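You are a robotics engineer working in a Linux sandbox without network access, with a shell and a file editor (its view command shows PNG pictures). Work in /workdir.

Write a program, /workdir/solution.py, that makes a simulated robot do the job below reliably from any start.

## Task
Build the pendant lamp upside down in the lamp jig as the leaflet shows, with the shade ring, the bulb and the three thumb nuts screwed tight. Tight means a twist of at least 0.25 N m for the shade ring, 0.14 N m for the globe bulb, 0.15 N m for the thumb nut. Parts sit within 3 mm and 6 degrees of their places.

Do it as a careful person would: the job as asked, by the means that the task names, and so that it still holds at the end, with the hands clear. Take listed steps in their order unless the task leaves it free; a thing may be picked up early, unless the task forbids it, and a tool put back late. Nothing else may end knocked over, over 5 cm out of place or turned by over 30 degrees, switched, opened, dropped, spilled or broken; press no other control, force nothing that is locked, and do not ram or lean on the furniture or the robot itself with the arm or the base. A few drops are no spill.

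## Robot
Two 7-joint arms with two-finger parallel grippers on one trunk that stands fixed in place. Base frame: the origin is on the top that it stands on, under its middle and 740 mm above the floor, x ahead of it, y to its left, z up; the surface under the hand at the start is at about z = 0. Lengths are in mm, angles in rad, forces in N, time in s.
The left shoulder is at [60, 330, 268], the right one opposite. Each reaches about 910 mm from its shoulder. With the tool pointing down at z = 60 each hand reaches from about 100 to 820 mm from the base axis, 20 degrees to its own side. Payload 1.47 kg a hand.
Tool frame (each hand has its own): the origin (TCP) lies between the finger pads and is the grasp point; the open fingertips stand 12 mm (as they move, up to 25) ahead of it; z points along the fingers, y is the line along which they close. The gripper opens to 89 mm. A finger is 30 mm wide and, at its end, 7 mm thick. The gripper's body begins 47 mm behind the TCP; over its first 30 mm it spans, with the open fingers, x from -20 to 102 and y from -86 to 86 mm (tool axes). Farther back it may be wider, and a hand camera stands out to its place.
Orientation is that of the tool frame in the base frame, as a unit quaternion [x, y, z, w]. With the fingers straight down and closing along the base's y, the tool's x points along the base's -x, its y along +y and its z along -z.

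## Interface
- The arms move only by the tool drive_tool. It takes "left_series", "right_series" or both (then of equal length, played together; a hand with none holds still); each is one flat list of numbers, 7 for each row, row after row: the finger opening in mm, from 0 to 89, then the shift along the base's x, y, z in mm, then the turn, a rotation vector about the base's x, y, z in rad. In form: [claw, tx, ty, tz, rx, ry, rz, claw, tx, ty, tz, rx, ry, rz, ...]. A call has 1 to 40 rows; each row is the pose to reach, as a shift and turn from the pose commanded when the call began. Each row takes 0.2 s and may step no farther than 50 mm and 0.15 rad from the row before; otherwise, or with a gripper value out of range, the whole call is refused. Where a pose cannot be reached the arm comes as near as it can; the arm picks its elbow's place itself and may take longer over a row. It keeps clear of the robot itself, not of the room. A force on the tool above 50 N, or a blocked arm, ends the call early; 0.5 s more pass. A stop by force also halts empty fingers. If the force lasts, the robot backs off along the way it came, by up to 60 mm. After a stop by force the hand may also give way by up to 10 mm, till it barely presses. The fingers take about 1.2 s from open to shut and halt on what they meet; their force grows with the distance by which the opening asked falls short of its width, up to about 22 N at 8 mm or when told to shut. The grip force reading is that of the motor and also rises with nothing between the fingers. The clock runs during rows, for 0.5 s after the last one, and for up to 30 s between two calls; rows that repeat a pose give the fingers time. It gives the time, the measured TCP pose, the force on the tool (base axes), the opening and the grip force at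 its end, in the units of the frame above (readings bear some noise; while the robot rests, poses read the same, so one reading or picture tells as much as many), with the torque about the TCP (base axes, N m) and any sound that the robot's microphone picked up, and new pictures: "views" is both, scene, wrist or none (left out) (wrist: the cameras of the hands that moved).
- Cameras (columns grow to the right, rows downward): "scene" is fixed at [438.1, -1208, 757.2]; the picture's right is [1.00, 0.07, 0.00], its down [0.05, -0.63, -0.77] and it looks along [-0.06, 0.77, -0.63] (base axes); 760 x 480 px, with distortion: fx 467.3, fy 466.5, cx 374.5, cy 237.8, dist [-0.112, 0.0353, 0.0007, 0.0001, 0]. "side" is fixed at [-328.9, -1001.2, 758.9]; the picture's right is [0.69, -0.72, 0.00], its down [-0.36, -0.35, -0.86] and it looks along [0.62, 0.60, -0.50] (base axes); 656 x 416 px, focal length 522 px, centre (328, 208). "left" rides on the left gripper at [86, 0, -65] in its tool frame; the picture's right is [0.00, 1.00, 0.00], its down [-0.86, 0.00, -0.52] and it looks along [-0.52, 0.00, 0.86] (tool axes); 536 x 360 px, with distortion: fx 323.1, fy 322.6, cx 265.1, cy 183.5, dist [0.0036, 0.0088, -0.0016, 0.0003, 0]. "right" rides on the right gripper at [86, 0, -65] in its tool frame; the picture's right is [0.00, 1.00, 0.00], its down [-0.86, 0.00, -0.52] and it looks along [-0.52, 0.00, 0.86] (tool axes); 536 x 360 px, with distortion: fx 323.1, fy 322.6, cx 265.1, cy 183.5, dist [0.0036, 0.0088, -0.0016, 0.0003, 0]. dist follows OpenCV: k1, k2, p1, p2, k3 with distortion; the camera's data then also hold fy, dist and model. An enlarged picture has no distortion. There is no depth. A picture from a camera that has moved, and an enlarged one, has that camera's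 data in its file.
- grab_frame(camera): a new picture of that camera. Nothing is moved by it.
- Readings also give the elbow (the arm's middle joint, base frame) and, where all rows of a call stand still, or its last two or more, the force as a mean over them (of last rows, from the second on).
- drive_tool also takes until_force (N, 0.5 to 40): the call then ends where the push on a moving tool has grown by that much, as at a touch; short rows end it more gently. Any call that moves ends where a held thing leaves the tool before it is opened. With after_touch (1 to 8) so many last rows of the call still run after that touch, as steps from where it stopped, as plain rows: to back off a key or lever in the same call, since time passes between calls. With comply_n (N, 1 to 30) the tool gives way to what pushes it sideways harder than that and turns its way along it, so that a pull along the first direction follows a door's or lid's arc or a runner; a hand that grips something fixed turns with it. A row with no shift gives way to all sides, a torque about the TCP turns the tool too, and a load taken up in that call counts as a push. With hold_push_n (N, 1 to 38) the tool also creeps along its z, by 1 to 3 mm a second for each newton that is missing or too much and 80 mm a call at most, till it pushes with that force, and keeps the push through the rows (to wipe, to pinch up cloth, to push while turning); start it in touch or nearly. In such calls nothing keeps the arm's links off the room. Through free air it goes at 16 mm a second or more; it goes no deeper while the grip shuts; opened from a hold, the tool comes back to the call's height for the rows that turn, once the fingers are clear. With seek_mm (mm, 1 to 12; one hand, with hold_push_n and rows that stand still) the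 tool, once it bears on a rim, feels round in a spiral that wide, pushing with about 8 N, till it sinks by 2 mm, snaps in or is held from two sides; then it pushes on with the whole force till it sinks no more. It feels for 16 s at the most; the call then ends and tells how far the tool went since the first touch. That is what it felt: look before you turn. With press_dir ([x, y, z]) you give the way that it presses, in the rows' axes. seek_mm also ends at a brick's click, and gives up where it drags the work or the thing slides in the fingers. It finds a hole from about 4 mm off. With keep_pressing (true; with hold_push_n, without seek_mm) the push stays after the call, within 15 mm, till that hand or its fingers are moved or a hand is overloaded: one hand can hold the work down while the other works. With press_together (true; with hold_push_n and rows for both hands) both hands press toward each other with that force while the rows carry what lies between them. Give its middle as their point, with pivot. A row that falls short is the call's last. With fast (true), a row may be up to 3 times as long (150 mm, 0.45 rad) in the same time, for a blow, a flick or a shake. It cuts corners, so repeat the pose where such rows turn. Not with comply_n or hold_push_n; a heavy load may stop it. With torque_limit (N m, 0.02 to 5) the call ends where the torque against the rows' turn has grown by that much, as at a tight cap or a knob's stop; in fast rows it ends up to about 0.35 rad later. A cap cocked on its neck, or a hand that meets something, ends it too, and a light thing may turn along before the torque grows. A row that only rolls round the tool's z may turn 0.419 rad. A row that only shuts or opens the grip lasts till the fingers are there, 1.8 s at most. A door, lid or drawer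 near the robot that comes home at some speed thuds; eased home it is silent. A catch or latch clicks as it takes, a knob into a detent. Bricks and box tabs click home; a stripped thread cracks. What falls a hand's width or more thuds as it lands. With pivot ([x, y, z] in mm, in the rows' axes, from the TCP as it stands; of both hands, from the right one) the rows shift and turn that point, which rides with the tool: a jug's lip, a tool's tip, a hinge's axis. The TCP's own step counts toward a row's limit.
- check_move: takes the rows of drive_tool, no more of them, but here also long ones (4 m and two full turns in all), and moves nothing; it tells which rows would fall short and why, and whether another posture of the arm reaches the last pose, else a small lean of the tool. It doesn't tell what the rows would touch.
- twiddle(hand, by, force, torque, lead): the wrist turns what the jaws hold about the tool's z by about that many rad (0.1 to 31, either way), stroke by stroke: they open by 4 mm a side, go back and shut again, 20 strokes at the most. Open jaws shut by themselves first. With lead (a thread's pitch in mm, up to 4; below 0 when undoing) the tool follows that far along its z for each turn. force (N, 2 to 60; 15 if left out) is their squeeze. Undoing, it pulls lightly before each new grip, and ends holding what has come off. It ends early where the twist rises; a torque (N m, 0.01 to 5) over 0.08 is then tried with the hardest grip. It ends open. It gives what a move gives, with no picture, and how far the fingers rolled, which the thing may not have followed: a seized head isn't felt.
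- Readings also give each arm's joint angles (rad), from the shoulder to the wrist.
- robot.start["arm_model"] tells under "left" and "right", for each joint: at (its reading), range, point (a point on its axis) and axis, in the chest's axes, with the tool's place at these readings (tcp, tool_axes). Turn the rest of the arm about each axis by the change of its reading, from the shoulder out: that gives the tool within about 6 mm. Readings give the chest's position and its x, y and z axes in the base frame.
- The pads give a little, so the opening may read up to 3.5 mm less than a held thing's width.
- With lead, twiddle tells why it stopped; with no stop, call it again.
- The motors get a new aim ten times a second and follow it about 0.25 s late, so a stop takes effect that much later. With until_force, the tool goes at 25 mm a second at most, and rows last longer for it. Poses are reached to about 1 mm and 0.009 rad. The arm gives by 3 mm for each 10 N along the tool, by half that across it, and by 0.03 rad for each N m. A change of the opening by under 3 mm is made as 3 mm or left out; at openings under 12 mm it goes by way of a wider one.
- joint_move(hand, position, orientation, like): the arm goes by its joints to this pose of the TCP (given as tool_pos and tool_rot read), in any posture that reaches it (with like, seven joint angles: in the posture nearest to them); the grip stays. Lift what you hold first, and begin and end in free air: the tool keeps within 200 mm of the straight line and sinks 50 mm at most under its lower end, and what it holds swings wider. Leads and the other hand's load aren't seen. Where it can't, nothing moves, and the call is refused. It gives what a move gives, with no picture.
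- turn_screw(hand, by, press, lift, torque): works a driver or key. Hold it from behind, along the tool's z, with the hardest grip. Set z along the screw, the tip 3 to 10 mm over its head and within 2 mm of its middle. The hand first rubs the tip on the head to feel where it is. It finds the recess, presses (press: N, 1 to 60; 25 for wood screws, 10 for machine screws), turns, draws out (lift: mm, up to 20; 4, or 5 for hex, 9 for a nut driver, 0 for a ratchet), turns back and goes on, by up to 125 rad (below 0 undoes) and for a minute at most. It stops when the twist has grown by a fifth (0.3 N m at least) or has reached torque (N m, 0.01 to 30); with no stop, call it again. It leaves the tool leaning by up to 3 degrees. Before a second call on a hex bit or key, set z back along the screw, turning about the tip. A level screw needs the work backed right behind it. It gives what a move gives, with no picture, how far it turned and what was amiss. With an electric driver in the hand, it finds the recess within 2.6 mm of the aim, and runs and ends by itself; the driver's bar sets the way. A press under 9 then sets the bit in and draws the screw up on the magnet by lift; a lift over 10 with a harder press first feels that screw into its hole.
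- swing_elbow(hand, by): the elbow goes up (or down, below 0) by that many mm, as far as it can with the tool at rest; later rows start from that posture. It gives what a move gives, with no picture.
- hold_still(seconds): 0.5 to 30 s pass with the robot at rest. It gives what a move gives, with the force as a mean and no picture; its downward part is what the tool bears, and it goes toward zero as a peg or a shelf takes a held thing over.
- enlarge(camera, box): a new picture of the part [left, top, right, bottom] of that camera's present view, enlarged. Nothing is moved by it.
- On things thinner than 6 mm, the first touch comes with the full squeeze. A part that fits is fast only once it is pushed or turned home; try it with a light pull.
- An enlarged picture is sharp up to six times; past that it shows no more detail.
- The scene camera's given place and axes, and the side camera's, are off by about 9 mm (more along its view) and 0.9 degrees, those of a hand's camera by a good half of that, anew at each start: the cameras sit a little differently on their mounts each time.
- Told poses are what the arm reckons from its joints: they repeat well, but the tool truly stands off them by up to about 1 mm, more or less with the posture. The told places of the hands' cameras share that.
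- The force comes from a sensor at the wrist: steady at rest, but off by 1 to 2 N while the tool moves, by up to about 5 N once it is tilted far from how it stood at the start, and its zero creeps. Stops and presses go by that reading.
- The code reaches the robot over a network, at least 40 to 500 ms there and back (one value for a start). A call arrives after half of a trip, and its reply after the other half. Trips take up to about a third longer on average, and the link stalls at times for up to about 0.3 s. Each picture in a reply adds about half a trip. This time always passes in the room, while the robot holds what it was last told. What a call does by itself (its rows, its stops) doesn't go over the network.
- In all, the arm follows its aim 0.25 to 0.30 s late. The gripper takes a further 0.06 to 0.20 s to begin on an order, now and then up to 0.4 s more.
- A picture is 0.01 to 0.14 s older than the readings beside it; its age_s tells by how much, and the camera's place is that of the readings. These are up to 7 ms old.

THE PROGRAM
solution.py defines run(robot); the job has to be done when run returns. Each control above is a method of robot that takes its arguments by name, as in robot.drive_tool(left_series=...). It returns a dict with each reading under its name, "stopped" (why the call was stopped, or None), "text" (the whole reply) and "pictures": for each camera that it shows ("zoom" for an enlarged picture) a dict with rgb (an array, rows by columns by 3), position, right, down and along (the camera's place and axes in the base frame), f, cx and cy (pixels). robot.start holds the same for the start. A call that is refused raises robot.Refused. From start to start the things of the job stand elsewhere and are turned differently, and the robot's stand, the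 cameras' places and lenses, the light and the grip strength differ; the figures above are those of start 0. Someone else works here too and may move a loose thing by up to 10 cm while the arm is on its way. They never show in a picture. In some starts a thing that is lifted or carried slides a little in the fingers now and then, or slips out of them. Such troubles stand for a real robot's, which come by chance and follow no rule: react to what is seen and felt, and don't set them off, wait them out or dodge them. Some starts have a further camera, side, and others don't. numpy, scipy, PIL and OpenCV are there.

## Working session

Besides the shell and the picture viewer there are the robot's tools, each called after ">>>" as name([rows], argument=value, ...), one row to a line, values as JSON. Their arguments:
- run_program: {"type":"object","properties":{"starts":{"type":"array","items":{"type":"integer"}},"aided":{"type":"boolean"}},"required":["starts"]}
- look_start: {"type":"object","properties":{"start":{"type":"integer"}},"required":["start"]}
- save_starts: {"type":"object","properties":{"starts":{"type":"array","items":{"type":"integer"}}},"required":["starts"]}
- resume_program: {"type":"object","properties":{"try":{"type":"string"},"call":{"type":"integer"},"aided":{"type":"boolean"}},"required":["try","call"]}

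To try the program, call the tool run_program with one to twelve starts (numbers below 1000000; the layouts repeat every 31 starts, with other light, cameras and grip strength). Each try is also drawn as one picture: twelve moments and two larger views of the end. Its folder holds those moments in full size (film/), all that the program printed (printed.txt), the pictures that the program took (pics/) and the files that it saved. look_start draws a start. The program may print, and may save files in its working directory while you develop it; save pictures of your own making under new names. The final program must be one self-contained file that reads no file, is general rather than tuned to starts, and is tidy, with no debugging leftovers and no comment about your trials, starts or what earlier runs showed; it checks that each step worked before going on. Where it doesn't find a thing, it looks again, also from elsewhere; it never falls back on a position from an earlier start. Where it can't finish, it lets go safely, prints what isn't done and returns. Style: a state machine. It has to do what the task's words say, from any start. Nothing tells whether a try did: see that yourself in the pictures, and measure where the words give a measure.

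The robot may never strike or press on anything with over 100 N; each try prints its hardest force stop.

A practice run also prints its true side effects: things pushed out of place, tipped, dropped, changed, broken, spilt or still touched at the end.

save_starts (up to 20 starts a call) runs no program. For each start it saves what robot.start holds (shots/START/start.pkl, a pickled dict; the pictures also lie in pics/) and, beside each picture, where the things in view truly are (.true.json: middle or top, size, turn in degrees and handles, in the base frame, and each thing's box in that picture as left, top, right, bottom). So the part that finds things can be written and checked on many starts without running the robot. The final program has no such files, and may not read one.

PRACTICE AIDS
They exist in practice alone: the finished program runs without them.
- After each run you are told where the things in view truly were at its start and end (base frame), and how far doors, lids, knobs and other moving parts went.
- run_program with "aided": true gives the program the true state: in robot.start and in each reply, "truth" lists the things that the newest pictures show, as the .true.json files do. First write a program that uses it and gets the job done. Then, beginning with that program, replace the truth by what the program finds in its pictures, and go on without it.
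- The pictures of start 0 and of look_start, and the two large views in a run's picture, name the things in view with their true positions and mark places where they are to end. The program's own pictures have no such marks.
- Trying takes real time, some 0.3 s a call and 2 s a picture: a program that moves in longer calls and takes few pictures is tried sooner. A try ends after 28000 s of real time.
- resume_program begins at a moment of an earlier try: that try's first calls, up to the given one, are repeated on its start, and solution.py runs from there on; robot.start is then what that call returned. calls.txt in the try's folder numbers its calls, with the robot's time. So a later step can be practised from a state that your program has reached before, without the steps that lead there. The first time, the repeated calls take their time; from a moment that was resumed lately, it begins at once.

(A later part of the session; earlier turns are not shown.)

```bash
cd /workdir && cat dev/src/40_chain.py dev/src/45_bench.py
```

```text
# ---------------------------------------------------------------------------
# Kinematics and the bulk of an arm
# ---------------------------------------------------------------------------

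WIDE = 88.8
LINK_BALLS = 10


def tip_reach(opening):
    """How far the fingertips stand ahead of the TCP; the fingers ride on 55 mm links."""
    return 11.0 + np.sqrt(55.0 ** 2 - (35.5 - (WIDE - opening) / 2) ** 2) - 42.0


def finger_solids(opening):
    half, tip = opening / 2, tip_reach(opening)
    return [Slab((-15.5, side * half, tip - back), (15.5, side * (half + thick), tip - front))
            for side in (1, -1) for thick, front, back in ((7.3, 0, 16), (13, 16, 40), (30, 40, 75))]


@cache
def hand_balls(opening):
    """Balls (x, y, z, radius) in the tool frame that fill the fingers, the body and the camera."""
    half, tip = opening / 2, tip_reach(opening)
    balls = [(x, side * (half + out), tip - back, radius) for side in (1, -1)
             for out, back, radius, span in ((3.6, 3.6, 3.7, 12.5), (3.6, 10, 3.7, 12.5), (6, 20, 6.5, 9.5),
                                             (6, 32, 7, 9), (11, 46, 10, 8), (26, 61, 13, 6))
             for x in np.linspace(-span, span, 5 if radius < 5 else 3)]
    balls += [(0, y, -68, 21) for y in (-30, 0, 30)] + [(0, y, -95, 30) for y in (-28, 28)]
    balls += [(0, 0, -125, 43), (0, 0, -165, 46), (55, 0, -100, 10), (72, 0, -88, 10), (-43, 0, -92, 19)]
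    balls += [(x, y, z, 13) for y in (-9, 9) for x, z in ((86, -67), (93, -80))]
    return np.array(balls, float)


class Chain:
    """Kinematics of one arm; every method takes a batch of joint vectors."""

    def __init__(self, model, chest):
        self.limits = np.array(model['range'])
        self.zero = np.array(model['at'])
        self.axes = unit(np.array(model['axis']) @ chest.R.T)
        self.points = chest(model['point'])
        self.tcp = chest(model['tcp'])
        self.tool = turn(turn_vector(chest.R @ np.array(model['tool_axes']).T))
        self.crosses = [np.cross(axis, np.eye(3)).T for axis in self.axes]
        self.shoulder = self.points[1]

    def forward(self, q):
        """Tool places, tool axes, joint places and joint axes."""
        q = np.atleast_2d(q) - self.zero
        R, shift = np.tile(np.eye(3), (len(q), 1, 1)), np.zeros((len(q), 3))
        points, axes = [], []
        for i, cross in enumerate(self.crosses):
            points.append(R @ self.points[i] + shift)
            axes.append(R @ self.axes[i])
            angle = q[:, i, None, None]
            R = R @ (np.eye(3) + np.sin(angle) * cross + (1 - np.cos(angle)) * (cross @ cross))
            shift = points[-1] - R @ self.points[i]
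        return R @ self.tcp + shift, R @ self.tool, np.stack(points, 1), np.stack(axes, 1)

    def solve(self, q, p, R, free, roll=True, rounds=30):
        """Least joint motion toward the poses; gives the joints and which of them arrived."""
        q = np.array(q, float)
        for _ in range(rounds):
            place, frame, points, axes = self.forward(q)
            if roll:
                spin, spins = turn_vector(R @ frame.transpose(0, 2, 1)), axes
            else:
                along = frame[:, :, 2]
                spin = np.cross(along, R[..., 2])
                spins = axes - along[:, None] * (axes * along[:, None]).sum(-1, keepdims=True)
            error = np.hstack([p - place, 300 * spin])
            miss = np.linalg.norm(error, axis=1)
            if miss.max() < 0.05:
                break
            J = np.concatenate([np.cross(axes, place[:, None] - points), 300 * spins], 2)[:, free]
            normal = J @ J.transpose(0, 2, 1) + 40 * np.eye(len(free))
            step = np.linalg.solve(normal, J @ error[..., None])[..., 0]
            q[:, free] += step / np.maximum(1, np.abs(step).max(1, keepdims=True) / 0.5)
        return q, (miss < 0.5) & ((frame[:, :, 2] * R[..., 2]).sum(-1) > 0)

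    def postures(self, p, R):
        """Postures over a range of elbow swings that point the tool as asked, its roll aside."""
        sense = self.axes[0, 2]
        bearing = np.arctan2(p[1] - self.shoulder[1], p[0] - self.shoulder[0])
        bends = (0.0,) if R[2, 2] < -0.95 else (0.0, 1.3, -1.3)
        seeds = [(sense * bearing - 0.8 * swivel, -0.2, swivel, 2.0, bend, 1.3, 0.0)
                 for swivel in np.linspace(-1.25, 1.25, 11) for bend in bends]
        q, arrived = self.solve(seeds, p, R, [0, 1, 3, 4, 5], roll=False)
        q[:, [0, 4]] = wrap(q[:, [0, 4]])
        q = q[arrived & (self.slack(q)[:, :6].min(1) > 0.06)]
        return q[np.unique(np.round(q, 1), axis=0, return_index=True)[1]]

    def rolled(self, q, R):
        """The same postures with the last joint set so that the tool has the axes R."""
        _, frame, _, axes = self.forward(q)
        q = q.copy()
        sine = (np.cross(frame[:, :, 0], R[:, 0]) * axes[:, 6]).sum(1)
        q[:, 6] = wrap(q[:, 6] + np.arctan2(sine, frame[:, :, 0] @ R[:, 0]))
        return q

    def slack(self, q):
        return np.minimum(q - self.limits[:, 0], self.limits[:, 1] - q)

    def link_balls(self, q):
        """Centres (posture, ball, 3) and radii of balls that fill the links."""
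        place, frame, points, axes = self.forward(q)
        shoulder, elbow, wrist = points[:, 1], points[:, 3], points[:, 4]
        forearm = axes[:, 4] * np.sign(((wrist - elbow) * axes[:, 4]).sum(1, keepdims=True))
        centres = [shoulder + (points[:, 2] - shoulder) * t for t in (0.35, 0.7)] + [elbow]
        centres += [wrist - forearm * back for back in (320, 240, 160, 80, 0)]
        centres += [place - frame[:, :, 2] * back for back in (247, 200)]
        return np.stack(centres, 1), np.array([75, 70, 85, 70, 55, 55, 60, 70, 62, 50], float)


# ---------------------------------------------------------------------------
# The bench, as far as it is known
# ---------------------------------------------------------------------------

def mast_distance(points):
    foot = np.hypot(np.maximum(np.hypot(points[..., 0], points[..., 1]) - 65, 0), np.maximum(points[..., 2] - 140, 0))
    return np.minimum(foot, np.hypot(points[..., 0] + 20, points[..., 1]) - 35)


def column_distance(points, shoulder):
    return np.hypot(np.hypot(points[..., 0] - shoulder[0], points[..., 1] - shoulder[1]),
                    np.maximum(points[..., 2] - shoulder[2], 0)) - np.where(points[..., 2] > 140, 122, 70)


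class Bench:
    """The things that have been seen, and bounds within which the room is known to be free."""

    def __init__(self):
        self.things, self.shoulders = [], []
        self.left_bound, self.front_bound = 520.0, 650.0

    def all(self, kind):
        return [thing for thing in self.things if thing.kind == kind]

    def one(self, kind):
        return next(iter(self.all(kind)), None)

    def besides(self, *things):
        return [thing for thing in self.things if thing not in things]

    def add(self, thing):
        self.things.append(thing)
        self.left_bound = max(self.left_bound, thing.middle[1] + 190)
        if thing.kind == 'leaflet':
            self.front_bound = thing.pose.p[0] + 200

    def distance(self, points, ignore=(), most=130.0):
        """Distance to the nearest thing, up to this much."""
        flat = points.reshape(-1, 3)
        distance, low, high = np.full(len(flat), most), flat.min(0), flat.max(0)
        for thing in self.besides(*ignore):
            middle, reach = thing.middle, thing.shape.extent + most
            if np.linalg.norm(middle - np.clip(middle, low, high)) < reach:
                near = np.flatnonzero((flat - middle) ** 2 @ np.ones(3) < reach ** 2)
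                distance[near] = np.minimum(distance[near], thing.distance(flat[near]))
        return distance.reshape(points.shape[:-1])

    def wall_distance(self, points):
        return np.minimum(self.left_bound - points[..., 1], self.front_bound - points[..., 0])

    def open_top(self, points):
        """Which points of the table top are taken neither by the robot nor by the leaflet."""
        free = np.min([mast_distance(points), *(column_distance(points, shoulder) for shoulder in self.shoulders)], 0) > 10
        for leaflet in self.all('leaflet'):
            ahead, aside, _ = np.moveaxis(leaflet.pose.inverse()(points), -1, 0)
            free &= ahead < np.where(np.abs(aside) < 215, 30, 150)
        return free


@contextmanager
def imagining(poses):
    """Lets things have other poses for a while."""
    real = {thing: thing.pose for thing in poses}
    try:
        for thing, pose in poses.items():
            thing.pose = pose
        yield
    finally:
        for thing, pose in real.items():
            thing.pose = pose
```

```bash
cd /workdir && cat dev/src/50_arm.py
```

```text
# ---------------------------------------------------------------------------
# One arm: readings, straight moves, planned travel
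# ---------------------------------------------------------------------------

YAWS = around(24)
TOUCH, HOVER = 4.0, 80.0


class Trouble(Exception):
    """A step did not work as planned."""


class Approach(NamedTuple):
    """A goal for the tool, the pose from which it is driven to, and the posture there."""
    cost: float
    goal: Pose
    hover: Pose
    joints: np.ndarray


class Link:
    """The robot, with its newest readings."""

    def __init__(self, robot):
        self.robot, self.reading = robot, dict(robot.start)

    def call(self, control, **arguments):
        try:
            reply = getattr(self.robot, control)(**arguments)
        except self.robot.Refused as refusal:
            return {'stopped': f'refused: {refusal}'}
        if 'left_tool_pos' in reply:
            self.reading = reply
        return reply


class Arm:
    def __init__(self, link, side, bench):
        self.link, self.side, self.bench, self.eye = link, side, bench, Eye()
        chest = Pose(link.reading['chest position'], np.array(link.reading['chest axes']).T)
        self.chain = Chain(link.reading['arm_model'][side], chest)
        bench.shoulders.append(self.chain.shoulder)
        self.opening = min(89.0, self.gap)
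        self.other = self.load = self.grasp = None
        self.parked, self.barred, self.known_postures = False, [], {}

    def read(self, name):
        return np.array(self.link.reading[f'{self.side}_{name}'], float)

    @property
    def pose(self):
        return Pose(self.read('tool_pos'), Rotation.from_quat(self.read('tool_rot')).as_matrix())

    @property
    def joints(self):
        return self.read('joint angles')

    @property
    def gap(self):
        return float(self.read('finger_gap'))

    def look(self):
        reply = self.link.call('grab_frame', camera=self.side)
        self.expect(reply.get('stopped'))
        return Picture(reply['pictures'][self.side], self.pose.p, self.gap, self.eye)

    # -- straight moves

    def expect(self, stopped):
        """Raises unless the call ran to its end."""
        if stopped:
            raise Trouble(stopped)

    def act(self, control, **arguments):
        """Makes a call that moves this arm; gives why it was stopped, if it was."""
        self.parked = False
        stopped = self.link.call(control, **arguments)['stopped']
        if self.load is not None:
            self.load.pose = self.pose * self.grasp
        return stopped

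    def play(self, rows, **options):
        """Plays rows of (shift, turn vector) at the present opening."""
        series = [float(value) for shift, spin in rows for value in (self.opening, *shift, *spin)]
        return self.act('drive_tool', **{self.side + '_series': series}, **options)

    def shift(self, by, spin=(0, 0, 0), step=40.0, rest=0, **options):
        by, spin = np.array(by, float), np.array(spin, float)
        count = int(np.clip(np.ceil(max(np.linalg.norm(by) / step, np.linalg.norm(spin) / 0.14)), 1, 40 - rest))
        shares = np.minimum(np.arange(1, count + rest + 1) / count, 1)
        return self.play([(by * share, spin * share) for share in shares], **options)

    def drive(self, goal, **options):
        return self.shift(goal.p - self.pose.p, turn_vector(goal.R @ self.pose.R.T), **options)

    def settle(self, goal):
        """Drives to the goal and takes up what the arm misses it by."""
        for _ in range(3):
            self.expect(self.drive(goal, step=20))
            if np.linalg.norm(goal.p - self.pose.p) + 60 * np.linalg.norm(turn_vector(goal.R @ self.pose.R.T)) < 0.6:
                break

    def feel(self, goal, direction, step):
        """Creeps along the line to the goal till something bears on the tool; gives how far short it ended."""
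        unloaded, short = self.read('force'), (goal.p - self.pose.p) @ direction
        for _ in range(20):
            remainder, before = max(short - 12 * step, 0), short
            stopped = self.drive(goal.shifted(-direction * remainder), step=step, until_force=TOUCH)
            if stopped and 'as much as was asked' not in stopped:
                raise Trouble(stopped)
            short = (goal.p - self.pose.p) @ direction
            if before - short < 0.8 or not (stopped or remainder) or (unloaded - self.read('force')) @ direction > 2.2:
                break
        return short

    def set_opening(self, opening):
        opening = float(np.clip(opening, 0, 89))
        if abs(opening - self.gap) > 2 or abs(opening - self.opening) > 2:
            self.opening = opening
            self.shift((0, 0, 0), rest=1)

    def take(self, thing):
        self.load, self.grasp = thing, self.pose.inverse() * thing.pose

    def holds(self):
        return self.load is not None and self.gap > self.opening + 3.5

    def let_go(self, opening):
        """Opens the fingers and draws them back from what they held."""
        self.load = None
        self.set_opening(opening)
        if self.pose.p[2] < 290:
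            self.expect(self.shift(-HOVER * self.pose.axis, step=20))

    # -- clearance

    def balls(self):
        """The balls of the hand, and the corners of its load."""
        if self.load is None:
            return hand_balls(self.gap)
        hull = self.grasp(self.load.shape.hull)
        return np.vstack([hand_balls(self.gap), np.column_stack([hull, np.zeros(len(hull))])])

    def bulk(self, q, balls):
        """Centres and radii of the balls of the links and, after them, of the hand, in these postures."""
        place, frame, _, _ = self.chain.forward(q)
        links, radii = self.chain.link_balls(q)
        return np.hstack([links, balls[:, :3] @ frame.transpose(0, 2, 1) + place[:, None]]), np.append(radii, balls[:, 3])

    def arm_room(self, q, balls, ignore=(), mind_other=False):
        """Least clearance, in each posture, of the links from things and of the whole arm from walls and robot."""
        centres, radii = self.bulk(q, balls[(balls[:, 3] > 8) | (balls[:, 3] == 0)])
        free = np.min([self.bench.wall_distance(centres), mast_distance(centres),
                       column_distance(centres, self.other.chain.shoulder)], 0)
        links, wrist = centres[:, :LINK_BALLS], LINK_BALLS - 3
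        free[:, wrist:] = np.minimum(free[:, wrist:], column_distance(centres[:, wrist:], self.chain.shoulder))
        free[:, :LINK_BALLS] = np.min([free[:, :LINK_BALLS], self.bench.distance(links, ignore), links[..., 2]], 0)
        if mind_other:
            far, far_radii = self.other.bulk(self.other.joints, self.other.balls())
            free = np.minimum(free, (np.linalg.norm(centres[:, :, None] - far[0], axis=-1) - far_radii).min(2))
        return (free - radii).min(1)

    def hand_room(self, goal, hover, openings, ignore):
        """Least clearance of the hand at the goal, on its way back or up from there, and above the hover."""
        balls = np.vstack([hand_balls(opening) for opening in openings])
        centres, radii = goal(balls[:, :3]), balls[:, 3]
        if (centres[:, 2] - radii - 8 * (radii > 8)).min() < -1.5:
            return -np.inf
        ways = np.array([-goal.axis * d for d in (0, 12, 28, 48, 70)] + [Z * 20, Z * 45]
                        + [hover.p - goal.p + Z * d for d in (0, 25, 50, 75, 100)])
        return (self.bench.distance(centres + ways[:, None], ignore, 64.0) - radii - 4 * (radii > 8)).min()

    # -- postures

    def postures(self, goal, ignore=()):
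        """(cost, joints) of the postures that reach the goal, best first."""
        key = (*np.round(goal.p / 4), *np.round(goal.axis * 40))
        if key not in self.known_postures:
            self.known_postures[key] = self.chain.postures(goal.p, goal.R)
        if not len(self.known_postures[key]):
            return []
        q = self.chain.rolled(self.known_postures[key], goal.R)
        free, slack = self.arm_room(q, hand_balls(60), ignore), self.chain.slack(q)
        cost = (0.5 * q[:, 2] ** 2 + 0.05 * np.abs(q - self.joints).sum(1) + np.maximum(0, 40 - free) / 20
                + 6 * np.maximum(0, 0.45 - slack[:, 6]) + 6 * np.maximum(0, 0.25 - slack[:, :6].min(1))
                + 4 * np.maximum(0, 1.3 - q[:, 3]) + 3 * np.clip(0.35 - q[:, 5], 0, 0.5))
        usable = (free > 0) & (slack.min(1) > 0.08) & (q[:, 3] > 0.5)
        return [(cost[k], q[k]) for k in np.argsort(cost) if usable[k]]

    def follow(self, q, goal):
        """The joints that a straight move from q to the goal would end in, or None."""
        place, frame, _, _ = self.chain.forward(q)
        spin = turn_vector(goal.R @ frame[0].T)
        count = int(max(1, np.linalg.norm(goal.p - place[0]) / 50, np.linalg.norm(spin) / 0.2))
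        q = np.atleast_2d(q)
        for share in np.arange(1, count + 1) / count:
            q, arrived = self.chain.solve(q, place[0] + (goal.p - place[0]) * share, turn(spin * share) @ frame[0],
                                          list(range(7)), rounds=8)
            if not arrived[0] or self.chain.slack(q).min() < -0.02 or q[0, 3] < 0.42:
                return None
        return q[0]

    def is_barred(self, goal):
        return any(np.linalg.norm(goal.p - bar.p) < 5 and np.allclose(goal.R, bar.R, atol=0.4) and goal.axis @ bar.axis > 0.99
                   for bar in self.barred)

    def approaches(self, goals, back=0.0, up=0.0, openings=(), ignore=(), enough=24):
        """Yields the ways to these (cost, goal), best first, each from a hover that far back or up."""
        rated = []
        for cost, goal in goals:
            hover = goal.shifted(up * Z - back * goal.axis)
            room = self.hand_room(goal, hover, openings, ignore) if openings else 99
            if room > 0.5 and not self.is_barred(goal):
                rated.append((cost + max(0, 14 - room) / 4, goal, hover))
        rated.sort(key=lambda way: way[0])
        for first in range(0, len(rated), enough):
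            ways = [(cost + more, goal, hover, q) for cost, goal, hover in rated[first:first + enough]
                    for more, q in self.postures(goal, ignore)[:2]]
            for cost, goal, hover, q in sorted(ways, key=lambda way: way[0]):
                q = self.follow(q, hover)
                if q is not None and self.arm_room(q, hand_balls(60), ignore)[0] > 0:
                    yield Approach(cost, goal, hover, q)

    # -- travel

    def clearances(self, q):
        """In each posture: the room of hand and load among the things, and that of the arm in the room."""
        balls = self.balls()
        centres, radii = self.bulk(q, balls)
        centres, radii = centres[:, LINK_BALLS:], radii[LINK_BALLS:]
        room = (np.minimum(self.bench.distance(centres, [self.load]), centres[..., 2]) - radii).min(1)
        return room, self.arm_room(q, balls, [self.load], mind_other=True)

    def can_swing(self, start, end):
        """Whether a move by the joints stays near the straight line, clear of all, and the shade about level."""
        shares = np.linspace(0, 1, int(4 + np.abs(end - start).max() / 0.04))[:, None]
        q = start + (end - start) * shares
        place, frame, _, _ = self.chain.forward(q)
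        if np.linalg.norm(place - place[0] - (place[-1] - place[0]) * shares, axis=1).max() > 190:
            return False
        if place[:, 2].min() < place[[0, -1], 2].min() - 45:
            return False
        if self.load is not None and self.load.kind == 'shade' and (frame @ self.grasp.axis)[:, 2].min() < np.cos(0.4):
            return False
        room, free = self.clearances(q)
        return room.min() > 20 and free.min() > min(10, free[0] - 3, max(free[-1] - 3, 0))

    def ascent(self, pose, q, aside=0 * Z):
        """The poses and joints on a way aside and then straight up, for as far as it is free."""
        corner = pose.shifted(aside)
        poses = [pose.shifted(d * unit(aside)) for d in np.arange(0, np.linalg.norm(aside), 15)]
        first, joints = len(poses), []
        poses += [corner.shifted(Z * d) for d in np.arange(0, max(420 - corner.p[2], 1), 15)]
        for pose in poses:
            q = self.follow(q, pose) if joints else q
            if q is None:
                break
            joints.append(q)
        room, free = self.clearances(np.array(joints))
        blocked = (room < min(3, room[0] - 1.5)) | (free < min(0, free[0] - 3))
        return list(zip(poses, joints))[first:blocked.argmax() if blocked.any() else None]

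    def waypoints(self, *poses):
        """Postures high up, in front of the shoulder and toward these poses, by way of which a swing may go."""
        shoulder, found = self.chain.shoulder * (X + Y), []
        for pose, place in product(poses, [shoulder + 400 * X, *(pose.p * (X + Y) for pose in poses)]):
            reach = np.clip(flat_distance(place, shoulder), 330, 520)
            q = self.chain.postures(shoulder + reach * unit(place - shoulder) + 350 * Z, pose.R)
            found += list(self.chain.rolled(q, pose.R)) if len(q) else []
        return sorted((q for q in found if self.chain.slack(q).min() > 0.08), key=lambda q: abs(q[2]) + abs(q[4]) / 2)[:24]

    def route(self, goal, q):
        """The lowest way to the goal: (straight legs, postures to swing to, the pose that those end in)."""
        def stage(stages, height):
            return next((stage for stage in stages if stage[0].p[2] >= height), stages[-1])

        def ways_up(asides):
            return [stages for stages in (self.ascent(self.pose, self.joints, aside) for aside in asides) if stages]

        descent, ascents = self.ascent(goal, q), ways_up(np.outer((0, 45, 90), -self.pose.axis))
        if all(stages[-1][0].p[2] < 240 for stages in ascents):
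            ascents += sorted(ways_up(60 * heading(around(8))), key=lambda stages: -len(stages))[:3]
        for stages in ascents:
            for height in np.arange(min(stages[0][0].p[2], goal.p[2]), 420, 15):
                (up, start), (over, end) = stage(stages, height), stage(descent, height)
                if self.can_swing(start, end):
                    return [stages[0][0], up], [end], over
        waypoints = self.waypoints(self.pose, goal)
        for stages, height in product(ascents, (260, 340, 420)):
            (up, start), (over, end) = stage(stages, height), stage(descent, height)
            firsts = [way for way in waypoints if self.can_swing(start, way)][:6]
            lasts = [way for way in waypoints if firsts and self.can_swing(way, end)][:6]
            for first, last in sorted(product(firsts, lasts), key=lambda pair: pair[0] is not pair[1]):
                if first is last or self.can_swing(first, last):
                    return [stages[0][0], up], [first, end] if first is last else [first, last, end], over
        return None

    def swing_to(self, pose, q):
        return self.act('joint_move', hand=self.side, position=pose.p.tolist(), like=q.tolist(),
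                        orientation=Rotation.from_matrix(pose.R).as_quat().tolist())

    def travel(self, approach):
        """Brings the tool to the approach's hover; False if there is no way."""
        route = self.route(approach.hover, approach.joints)
        if route is None:
            return False
        legs, stops, over = route
        for leg in legs:
            if np.linalg.norm(leg.p - self.pose.p) > 3:
                self.expect(self.drive(leg))
        for stop in stops:
            place, frame, _, _ = self.chain.forward(stop)
            stopped = self.swing_to(over if stop is stops[-1] else Pose(place[0], frame[0]), stop)
            if stopped and stopped.startswith('refused'):
                return False
            self.expect(stopped)
        if over.p[2] > approach.hover.p[2] + 2:
            self.expect(self.drive(approach.hover))
        return np.linalg.norm(self.pose.p - approach.hover.p) < 6

    def go(self, approaches):
        """Travels to the first of the approaches that can be got to."""
        for approach in islice(approaches, 8):
            if self.travel(approach):
                return approach
        raise Trouble(f'the {self.side} hand finds no way')

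    def go_above(self, place):
        return self.go(self.approaches([(0, tool_down(place, yaw)) for yaw in YAWS]))

    def look_around(self, place):
        """Four pictures from above the place, a quarter turn apart."""
        self.set_opening(89)
        self.go_above(place)
        q, pose, pictures = self.joints, self.pose, []
        sense = self.chain.forward(q)[3][0, 6, 2]
        for roll in np.array([-2.36, -0.79, 0.79, 2.36]) * (1 if q[6] < 0 else -1):
            self.expect(self.swing_to(pose.turned(turn(Z * (roll - q[6]) * sense)), np.append(q[:6], roll)))
            pictures.append(self.look())
        return pictures

    def park(self):
        """Out of the other arm's way, as far to its own side as the room allows."""
        if not self.parked:
            shoulder = self.chain.shoulder
            places = [shoulder * (X + Y) + 400 * heading(b * np.sign(shoulder[1])) + 370 * Z for b in (1.0, 0.55, 0.05)]
            self.go(self.approaches([(3 * k, tool_down(place, yaw)) for k, place in enumerate(places) for yaw in YAWS]))
            self.parked = True
```

```bash
cd /workdir && cat dev/src/60_plans.py dev/src/70_scout.py
```

```text
# ---------------------------------------------------------------------------
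# The parts: how each is held and where it goes
# ---------------------------------------------------------------------------

class Thread(NamedTuple):
    lead: float
    torque: float
    squeeze: float


class Part(NamedTuple):
    """Heights are those of the underside, in the frame of the thing that the part goes onto."""
    onto: str
    width: float            # across the grip
    pads: tuple             # heights on its own axis at which the pads may lie
    past: float             # how far the fingertips reach past there
    slants: tuple           # degrees between the tool and its axis, for putting it on
    entry: float            # where it first meets the lamp
    stop: float             # how far down it goes without turning
    seat: float             # where it ends
    thread: Thread = None
    ways: int = 0           # in how many directions it fits, if not in all
    mouth: float = 19.0     # how far from its axis it meets the lamp
    play: tuple = ((1, 0.5, 2), (0.01, 0.03, 0))        # how it may sit off in the grip: shifts and turns


PARTS = {
    'socket': Part('jig', 38, (72, 84, 58), 12, (42, 34, 52), JIG_TOP, 15, 15, ways=2, mouth=16,
                   play=((1.5, 0.5, 2), (0.01, 0.04, 0.06))),
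    'sleeve': Part('socket', 54, (22,), 10, (0,), SOCKET_TOP, 36, 36),
    'collar': Part('socket', 58, (7,), 5, (0,), SOCKET_TOP, 68, 68),
    'shade': Part('socket', 17, (), 0, (), SOCKET_TOP, 80, 80, play=((2, 2, 2), (0.04, 0.04, 0.03))),
    'washer': Part('socket', 56, (2,), 2, (0,), SOCKET_TOP, 83, 83),
    'ring': Part('socket', 56, (8,), 5, (0,), SOCKET_TOP, 95, 87, Thread(3.0, 0.38, 20)),
    'bulb': Part('socket', 46, (GLOBE,), 11, (21, 27), SOCKET_TOP, 94, 80, Thread(3.0, 0.21, 15), mouth=0,
                 play=((1.5, 0.5, 1.5), (0.04, 0.06, 0))),
    'guard': Part('shade', 24, (62,), 6, (0,), STUD_TOP, SHADE_RIM, SHADE_RIM, ways=3, mouth=STUD_CIRCLE,
                  play=((1.5, 1.5, 1), (0.03, 0.03, 0.03))),
    'nut': Part('shade', 22, (9,), 6, (0,), STUD_TOP, 90.5, 83, Thread(1.25, 0.22, 15), mouth=3),
}
ORDER = [*PARTS, 'nut', 'nut']
LIFT = 55.0
LEANS = ((0, 0, 0), (1.5, 0, -7), (2, 15, 8), (2.5, 15, -4), (3.5, 30, 8))      # cost, slant, mm aside
ROLLS = ((0, 0), (0.3, 0), (-0.3, 0), (0.55, 6), (-0.55, 6))                    # rad about a lying part, mm less deep


class Grasp(NamedTuple):
    cost: float
    tool: Pose
    opening: float


def axial_grasp(part, azimuth, slant=0.0, camera_side=1, height=None, aside=0.0):
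    """The tool in a part's frame: closing across its axis, the hand leaning out toward the azimuth.
    The axis passes that far aside of the pads' middle; on a low part, their corners stay off the table."""
    out = heading(azimuth)
    z, lower = -out * np.sin(slant) - Z * np.cos(slant), out * np.cos(slant) - Z * np.sin(slant)
    past = (part.past - (15.5 - aside) * np.sin(slant)) / np.cos(slant) if part.pads[0] < 30 else part.past
    place = (height or part.pads[0]) * Z + (past - tip_reach(part.width)) * z - aside * lower
    return Pose(place, np.column_stack([camera_side * lower, np.cross(z, camera_side * lower), z]))


def rim_grasp(azimuth, camera_side):
    """The shade's rim between the fingers, with one fingertip bearing under the bowl."""
    out, slant = heading(azimuth), np.radians(42.5)
    z, x = -out * np.sin(slant) - Z * np.cos(slant), camera_side * np.cross(Z, out)
    return Pose((STUD_CIRCLE - 1) * out + (SHADE_RIM - 1.5) * Z + 13 * z, np.column_stack([x, np.cross(z, x), z]))


def grasps(thing, mounting):
    """The ways to take a thing as it lies: those from which it can be put on, or all that will carry it."""
    part, pose = PARTS[thing.kind], thing.pose
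    if thing.kind == 'shade':
        return [Grasp(2 * abs(off), pose * rim_grasp(a + np.pi / 3 + off, side), 44)
                for a in around(3) for off in (0, 0.25, -0.25, 0.5, -0.5) for side in (1, -1)]
    slants, tools = list(np.radians(part.slants)), []
    if pose.tilt > 0.4:
        upward = np.arctan2(pose.R[2, 1], pose.R[2, 0])
        slants = slants if mounting else [pose.tilt, pose.tilt - 0.35, pose.tilt + 0.35, *slants]
        for (k, slant), (j, height), (roll, less), side in product(enumerate(slants), enumerate(part.pads), ROLLS, (1, -1)):
            if not mounting or side > 0 and not less:
                tool = axial_grasp(part, upward + roll, slant, side, height)
                tools.append((0.6 * (k + j) + 4 * abs(roll), tool.shifted(-less * tool.axis)))
    elif slants[0]:
        tools = [(0.6 * k, axial_grasp(part, azimuth, slant)) for (k, slant), azimuth in product(enumerate(slants), YAWS)]
    else:
        square = thing.kind in ('washer', 'guard') or mounting and part.thread
        for (cost, degrees, aside), azimuth, side in product(LEANS[:1] if square else LEANS, YAWS, (1, -1)):
            if cost or side > 0:
                tools.append((cost, axial_grasp(part, azimuth, np.radians(degrees), side, aside=aside)))
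    return [Grasp(cost + more, pose * tool, part.width + extra) for cost, tool in tools for extra, more in ((18, 0), (8, 2))]


class Errand(NamedTuple):
    """One arm takes one thing to the lamp or, if a spot is given, there."""
    arm: Arm
    thing: Thing
    opening: float
    approach: Approach
    spot: Pose = None


class Planner:
    """Chooses what to fetch next, with which arm and how."""

    def __init__(self, bench, arms):
        self.bench, self.arms = bench, arms
        self.mounted, self.moves = [], Counter()

    @property
    def loose(self):
        """The parts that are still to go on, in the leaflet's order."""
        return [thing for kind in PARTS for thing in self.bench.all(kind) if thing not in self.mounted]

    def stud(self, nut):
        """The stud of a nut that is on, or else the next free one."""
        nuts = [thing for thing in self.mounted if thing.kind == 'nut'] + [nut]
        return STUDS[nuts.index(nut)]

    def place(self, thing, height, yaw=0.0):
        """The thing's pose on the lamp with its underside at this height."""
        aside = self.stud(thing) if thing.kind == 'nut' else 0
        return self.bench.one(PARTS[thing.kind].onto).pose * upright(aside + height * Z, yaw)

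    def standing(self, thing):
        """The thing's pose, reckoned from the foot of the axis that it belongs on."""
        return self.place(thing, 0).inverse() * thing.pose

    def square_up(self):
        """Takes the parts on the lamp to sit just where the jig puts them, each turned as it is."""
        for thing in self.mounted:
            thing.pose = self.place(thing, PARTS[thing.kind].seat, self.standing(thing).yaw)

    def lamp_with(self, count):
        """The poses that the next so many parts will have on the lamp."""
        poses = {}
        for thing in self.loose[:count]:
            with imagining(poses):
                poses[thing] = self.place(thing, PARTS[thing.kind].seat)
        return poses

    def puttings(self, arm, thing, grasp, poses, up):
        """Approaches that bring the thing, held by this grasp, to one of the poses."""
        width = PARTS[thing.kind].width
        goals = [(0, (pose * grasp.inverse()).shifted(3 * Z)) for pose in poses]
        return arm.approaches(goals, up=up - 3, openings=(width, width + 12), ignore=[thing])

    def mountings(self, arm, thing, grasp):
        part = PARTS[thing.kind]
        poses = [self.place(thing, part.stop, yaw) for yaw in around(part.ways or len(YAWS))]
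        return self.puttings(arm, thing, grasp, poses, part.entry - part.stop + LIFT)

    def takings(self, arm, thing, choices):
        """Yields (approach, opening) for those of the grasps that the arm can make, best first."""
        width = PARTS[thing.kind].width
        for opening in sorted({grasp.opening for grasp in choices}, reverse=True):
            goals = [(grasp.cost, grasp.tool) for grasp in choices if grasp.opening == opening]
            for approach in arm.approaches(goals, back=HOVER, openings=(width, opening), ignore=[thing]):
                yield approach, opening

    def effort(self, thing):
        """How awkward it is to pick the thing up at all."""
        takings = [next(self.takings(arm, thing, grasps(thing, False)), None) for arm in self.arms]
        return min([taking[0].cost for taking in takings if taking], default=np.inf)

    def to_mount(self, thing, arms=None):
        """The best errand that takes the thing straight to the lamp, or None."""
        errands = []
        for arm in arms or self.arms:
            for approach, opening in islice(self.takings(arm, thing, grasps(thing, True)), 30 if thing.kind == 'socket' else 8):
                mounting = next(self.mountings(arm, thing, approach.goal.inverse() * thing.pose), None)
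                if mounting:
                    errands.append((approach.cost + mounting.cost + 0.5 * arm.parked, Errand(arm, thing, opening, approach)))
                    if mounting.cost < 1.5:
                        break
        return min(errands, key=lambda pair: pair[0])[1] if errands else None

    def free_spots(self, thing):
        """Bare places on the top that the finished lamp leaves open, the nearest roomy ones first."""
        across = [other.middle[1] for other in self.bench.things]
        spots = np.array([(x, y, 8) for x in np.arange(180, 560, 20) for y in np.arange(min(across), max(across), 20)])
        room = np.min([self.bench.distance(spots + z * Z, [thing]) for z in (0, 70)], 0) - thing.shape.extent
        from_lamp = np.linalg.norm((spots - self.bench.one('jig').pose.p)[:, :2], axis=1)
        way = np.linalg.norm(spots - thing.middle, axis=1)
        good = (room > 25) & (from_lamp > 215) & self.bench.open_top(spots)
        good &= np.min([column_distance(spots, shoulder) for shoulder in self.bench.shoulders], 0) > 140
        chosen = []
        for k in np.argsort(way + 6 * np.maximum(0, 55 - room)):
            if good[k] and all(flat_distance(spots[k], other) > 55 for other in chosen):
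                chosen.append(spots[k] * (X + Y))
        return chosen[:24]

    def restings(self, thing, grasp, spot):
        """Poses in which the thing may be laid on the spot; long things lie, pointing away from the robot first."""
        if thing.kind not in LYING:
            return [upright(spot, thing.pose.yaw)]
        hand = -grasp.inverse().axis
        lying = resting(thing.kind, LYING[thing.kind]) * upright((0, 0, 0), np.pi - np.arctan2(hand[1], hand[0]))
        return [upright(spot, np.pi + yaw) * lying for yaw in (0, 0.8, -0.8, 1.6, -1.6)]

    def to_set_aside(self, thing, arms=None):
        """An errand that takes the thing to where it can be mounted from when its turn comes, or None."""
        if self.moves[thing] >= 4:
            return None
        takings = [(arm, *taking) for arm in arms or self.arms for taking in islice(self.takings(arm, thing, grasps(thing, False)), 1)]
        takings.sort(key=lambda taking: taking[1].cost + 0.5 * taking[0].parked)
        lamp = self.lamp_with(min(self.loose.index(thing), len(self.loose) - len(self.bench.all('nut'))))
        for spot, (arm, approach, opening) in product(self.free_spots(thing), takings):
            grasp = approach.goal.inverse() * thing.pose
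            for pose in self.restings(thing, grasp, spot):
                if next(self.layings(arm, thing, grasp, pose), None):
                    with imagining({**lamp, thing: pose}):
                        errand = self.to_mount(thing)
                    if errand and errand.approach.cost < 3:
                        return Errand(arm, thing, opening, approach, pose)
        return None

    def layings(self, arm, thing, grasp, pose):
        poses = [pose] if pose.tilt > 0.4 else [pose * upright((0, 0, 0), yaw) for yaw in YAWS]
        return self.puttings(arm, thing, grasp, poses, LIFT)

    def to_free(self, thing):
        """An errand that sets the thing aside or, failing that, a neighbour that hems it in."""
        neighbours = [other for other in self.loose if flat_distance(other.middle, thing.middle) < 130]
        neighbours.sort(key=lambda other: flat_distance(other.middle, thing.middle))
        return next(filter(None, (self.to_set_aside(other) for other in neighbours)), None)

    def next_errand(self):
        """First clears away what the next part would cover, then fetches that part."""
        thing, *later = self.loose
        for other in later if thing.kind in ('socket', 'sleeve', 'collar', 'shade', 'guard') else ():
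            if flat_distance(other.middle, self.bench.one('jig').middle) < 300:
                with imagining(self.lamp_with(1)):
                    afterwards = self.effort(other)
                covered = afterwards > 4 and afterwards >= self.effort(other) + 1
                errand = covered and (self.to_free if afterwards == np.inf else self.to_set_aside)(other)
                if errand:
                    return errand
        return self.to_mount(thing) or self.to_free(thing)


# ---------------------------------------------------------------------------
# Keeping track of things
# ---------------------------------------------------------------------------

class Scout:
    """Keeps the bench up to date from pictures."""

    def __init__(self, bench, planner):
        self.bench, self.planner = bench, planner

    @property
    def missing(self):
        present = Counter(thing.kind for thing in self.bench.things)
        return list((Counter([*LOOKS, 'nut', 'nut']) - present).elements())

    def discover(self, pictures, low=(60, -800), high=(740, 850)):
        """Adds to the bench those of the missing things that show between these corners."""
        view = PlanView(pictures, low, high)
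        for kind in self.missing:
            allowed, jig = self.bench.open_top(view.points), self.bench.one('jig')
            if jig:
                allowed &= (np.abs(view.points[..., 1] - jig.pose.p[1]) < 620) & (view.points[..., 0] < jig.pose.p[0] + 280)
            thing, _ = find(kind, view, allowed, self.bench.things)
            if thing:
                self.bench.add(thing)

    def sight(self, thing, pictures, reach):
        """Finds a loose thing again within that far of where it was; it keeps its turn about its axis if it can."""
        others, old = self.bench.besides(thing), thing.pose
        found = Thing(thing.kind, old)
        quality = fit_resting(found, pictures, others, 2.5)
        if quality < SURE_FIT:
            half = reach + thing.shape.extent + 20
            view = PlanView(pictures, thing.middle - half, thing.middle + half)
            near = np.linalg.norm((view.points - thing.middle)[..., :2], axis=-1) < reach
            rival, rival_quality = find(thing.kind, view, near & self.bench.open_top(view.points), others)
            if rival_quality > quality:
                found, quality = rival, rival_quality
        if quality > FAIR_FIT:
            kept = swing(old.axis, found.pose.axis) @ old.R
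            period = np.pi if thing.kind == 'socket' else LOOKS[thing.kind].period
            spin = wrap(Pose(R=kept.T @ found.pose.R).yaw, period) if period else 0
            thing.pose = Pose(found.pose.p, kept @ turn(Z * spin))
        return quality > FAIR_FIT

    def review(self, pictures, place):
        """Finds anew the loose things round the place, and forgets those that ought to show but do not."""
        for thing in self.planner.loose:
            in_view = max(p.sees(thing.pose(thing.shape.hull) + Z, self.bench.besides(thing)).mean() for p in pictures)
            if flat_distance(thing.middle, place) < 260 and in_view > 0.7 and not self.sight(thing, pictures, 40):
                self.bench.things.remove(thing)

    def refine(self, thing, pictures, frame, shifts, turns, others):
        """Fits the thing's pose, trying a wider doubt as well; False if it does not show."""
        pose, quality, _ = fit(thing, pictures, Freedom(frame, shifts, turns), others)
        wide = Thing(thing.kind, fit(thing, pictures, Freedom(frame, 4 * np.array(shifts), 4 * np.array(turns)), others)[0])
        far_pose, far_quality, _ = fit(wide, pictures, Freedom(frame, shifts, turns), others)
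        if far_quality > quality + 0.05:
            pose, quality = far_pose, far_quality
        if quality > GOOD_FIT:
            thing.pose = pose
        return quality > GOOD_FIT

    def sight_load(self, arm, picture):
        """Measures how the load sits in the grip."""
        thing, tool = arm.load, picture.tool
        thing.pose = tool * arm.grasp
        axis = thing.pose.axis
        across = unit(np.cross(tool.R[:, 1], axis))
        frame = Pose(tool(Z * (tip_reach(arm.gap) - 8)), np.column_stack([across, np.cross(axis, across), axis]))
        if not self.refine(thing, [picture], frame, *PARTS[thing.kind].play, self.bench.besides(thing)):
            raise Trouble(f'the {thing.kind} does not show in the grip')
        arm.grasp = tool.inverse() * thing.pose

    def sight_seat(self, thing, pictures):
        """Measures by how little that which the thing goes onto stands off its place; the lamp moves with it."""
        self.planner.square_up()
        part = PARTS[thing.kind]
        seen = base = self.bench.one(part.onto)
        others, frame = self.bench.things, base.pose * upright(part.entry * Z)
        if thing.kind == 'nut':
            seen, others = Thing('stud', self.planner.place(thing, 0)), [thing]
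        turns = {'jig': (0, 0, 0.02), 'shade': (0.008, 0.008, 0.02), 'stud': (0, 0, 0.025)}.get(seen.kind, (0, 0, 0))
        pose, quality, count = fit(seen, pictures, Freedom(frame, (1.5, 1.5, 0.5), turns), others)
        motion = pose * seen.pose.inverse()
        if quality > GOOD_FIT and count > 40 and np.linalg.norm(motion(frame.p) - frame.p) < 4.5:
            for other in self.planner.mounted or [base]:
                other.pose = motion * other.pose

    def sight_placed(self, thing, pictures):
        """Measures a thing that has been let go on the lamp; False if it does not show there."""
        if thing.kind in ('shade', 'ring', 'bulb'):
            turn_studs(self.bench.one('shade'), pictures[-1])
        height = self.planner.standing(thing).p[2]
        self.sight_seat(thing, pictures)
        thing.pose = self.planner.place(thing, height, self.planner.standing(thing).yaw)
        lean = 0.06 if thing.kind == 'bulb' else 0.015
        shows = self.refine(thing, pictures, thing.pose, (1, 1, 2.5), (lean, lean, 0.02 * (thing.shape.extent > 100)),
                            self.bench.besides(thing))
        pose = self.planner.standing(thing)
        return shows and np.linalg.norm(pose.p[:2]) < 4.5 and pose.tilt < 8 * lean
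```

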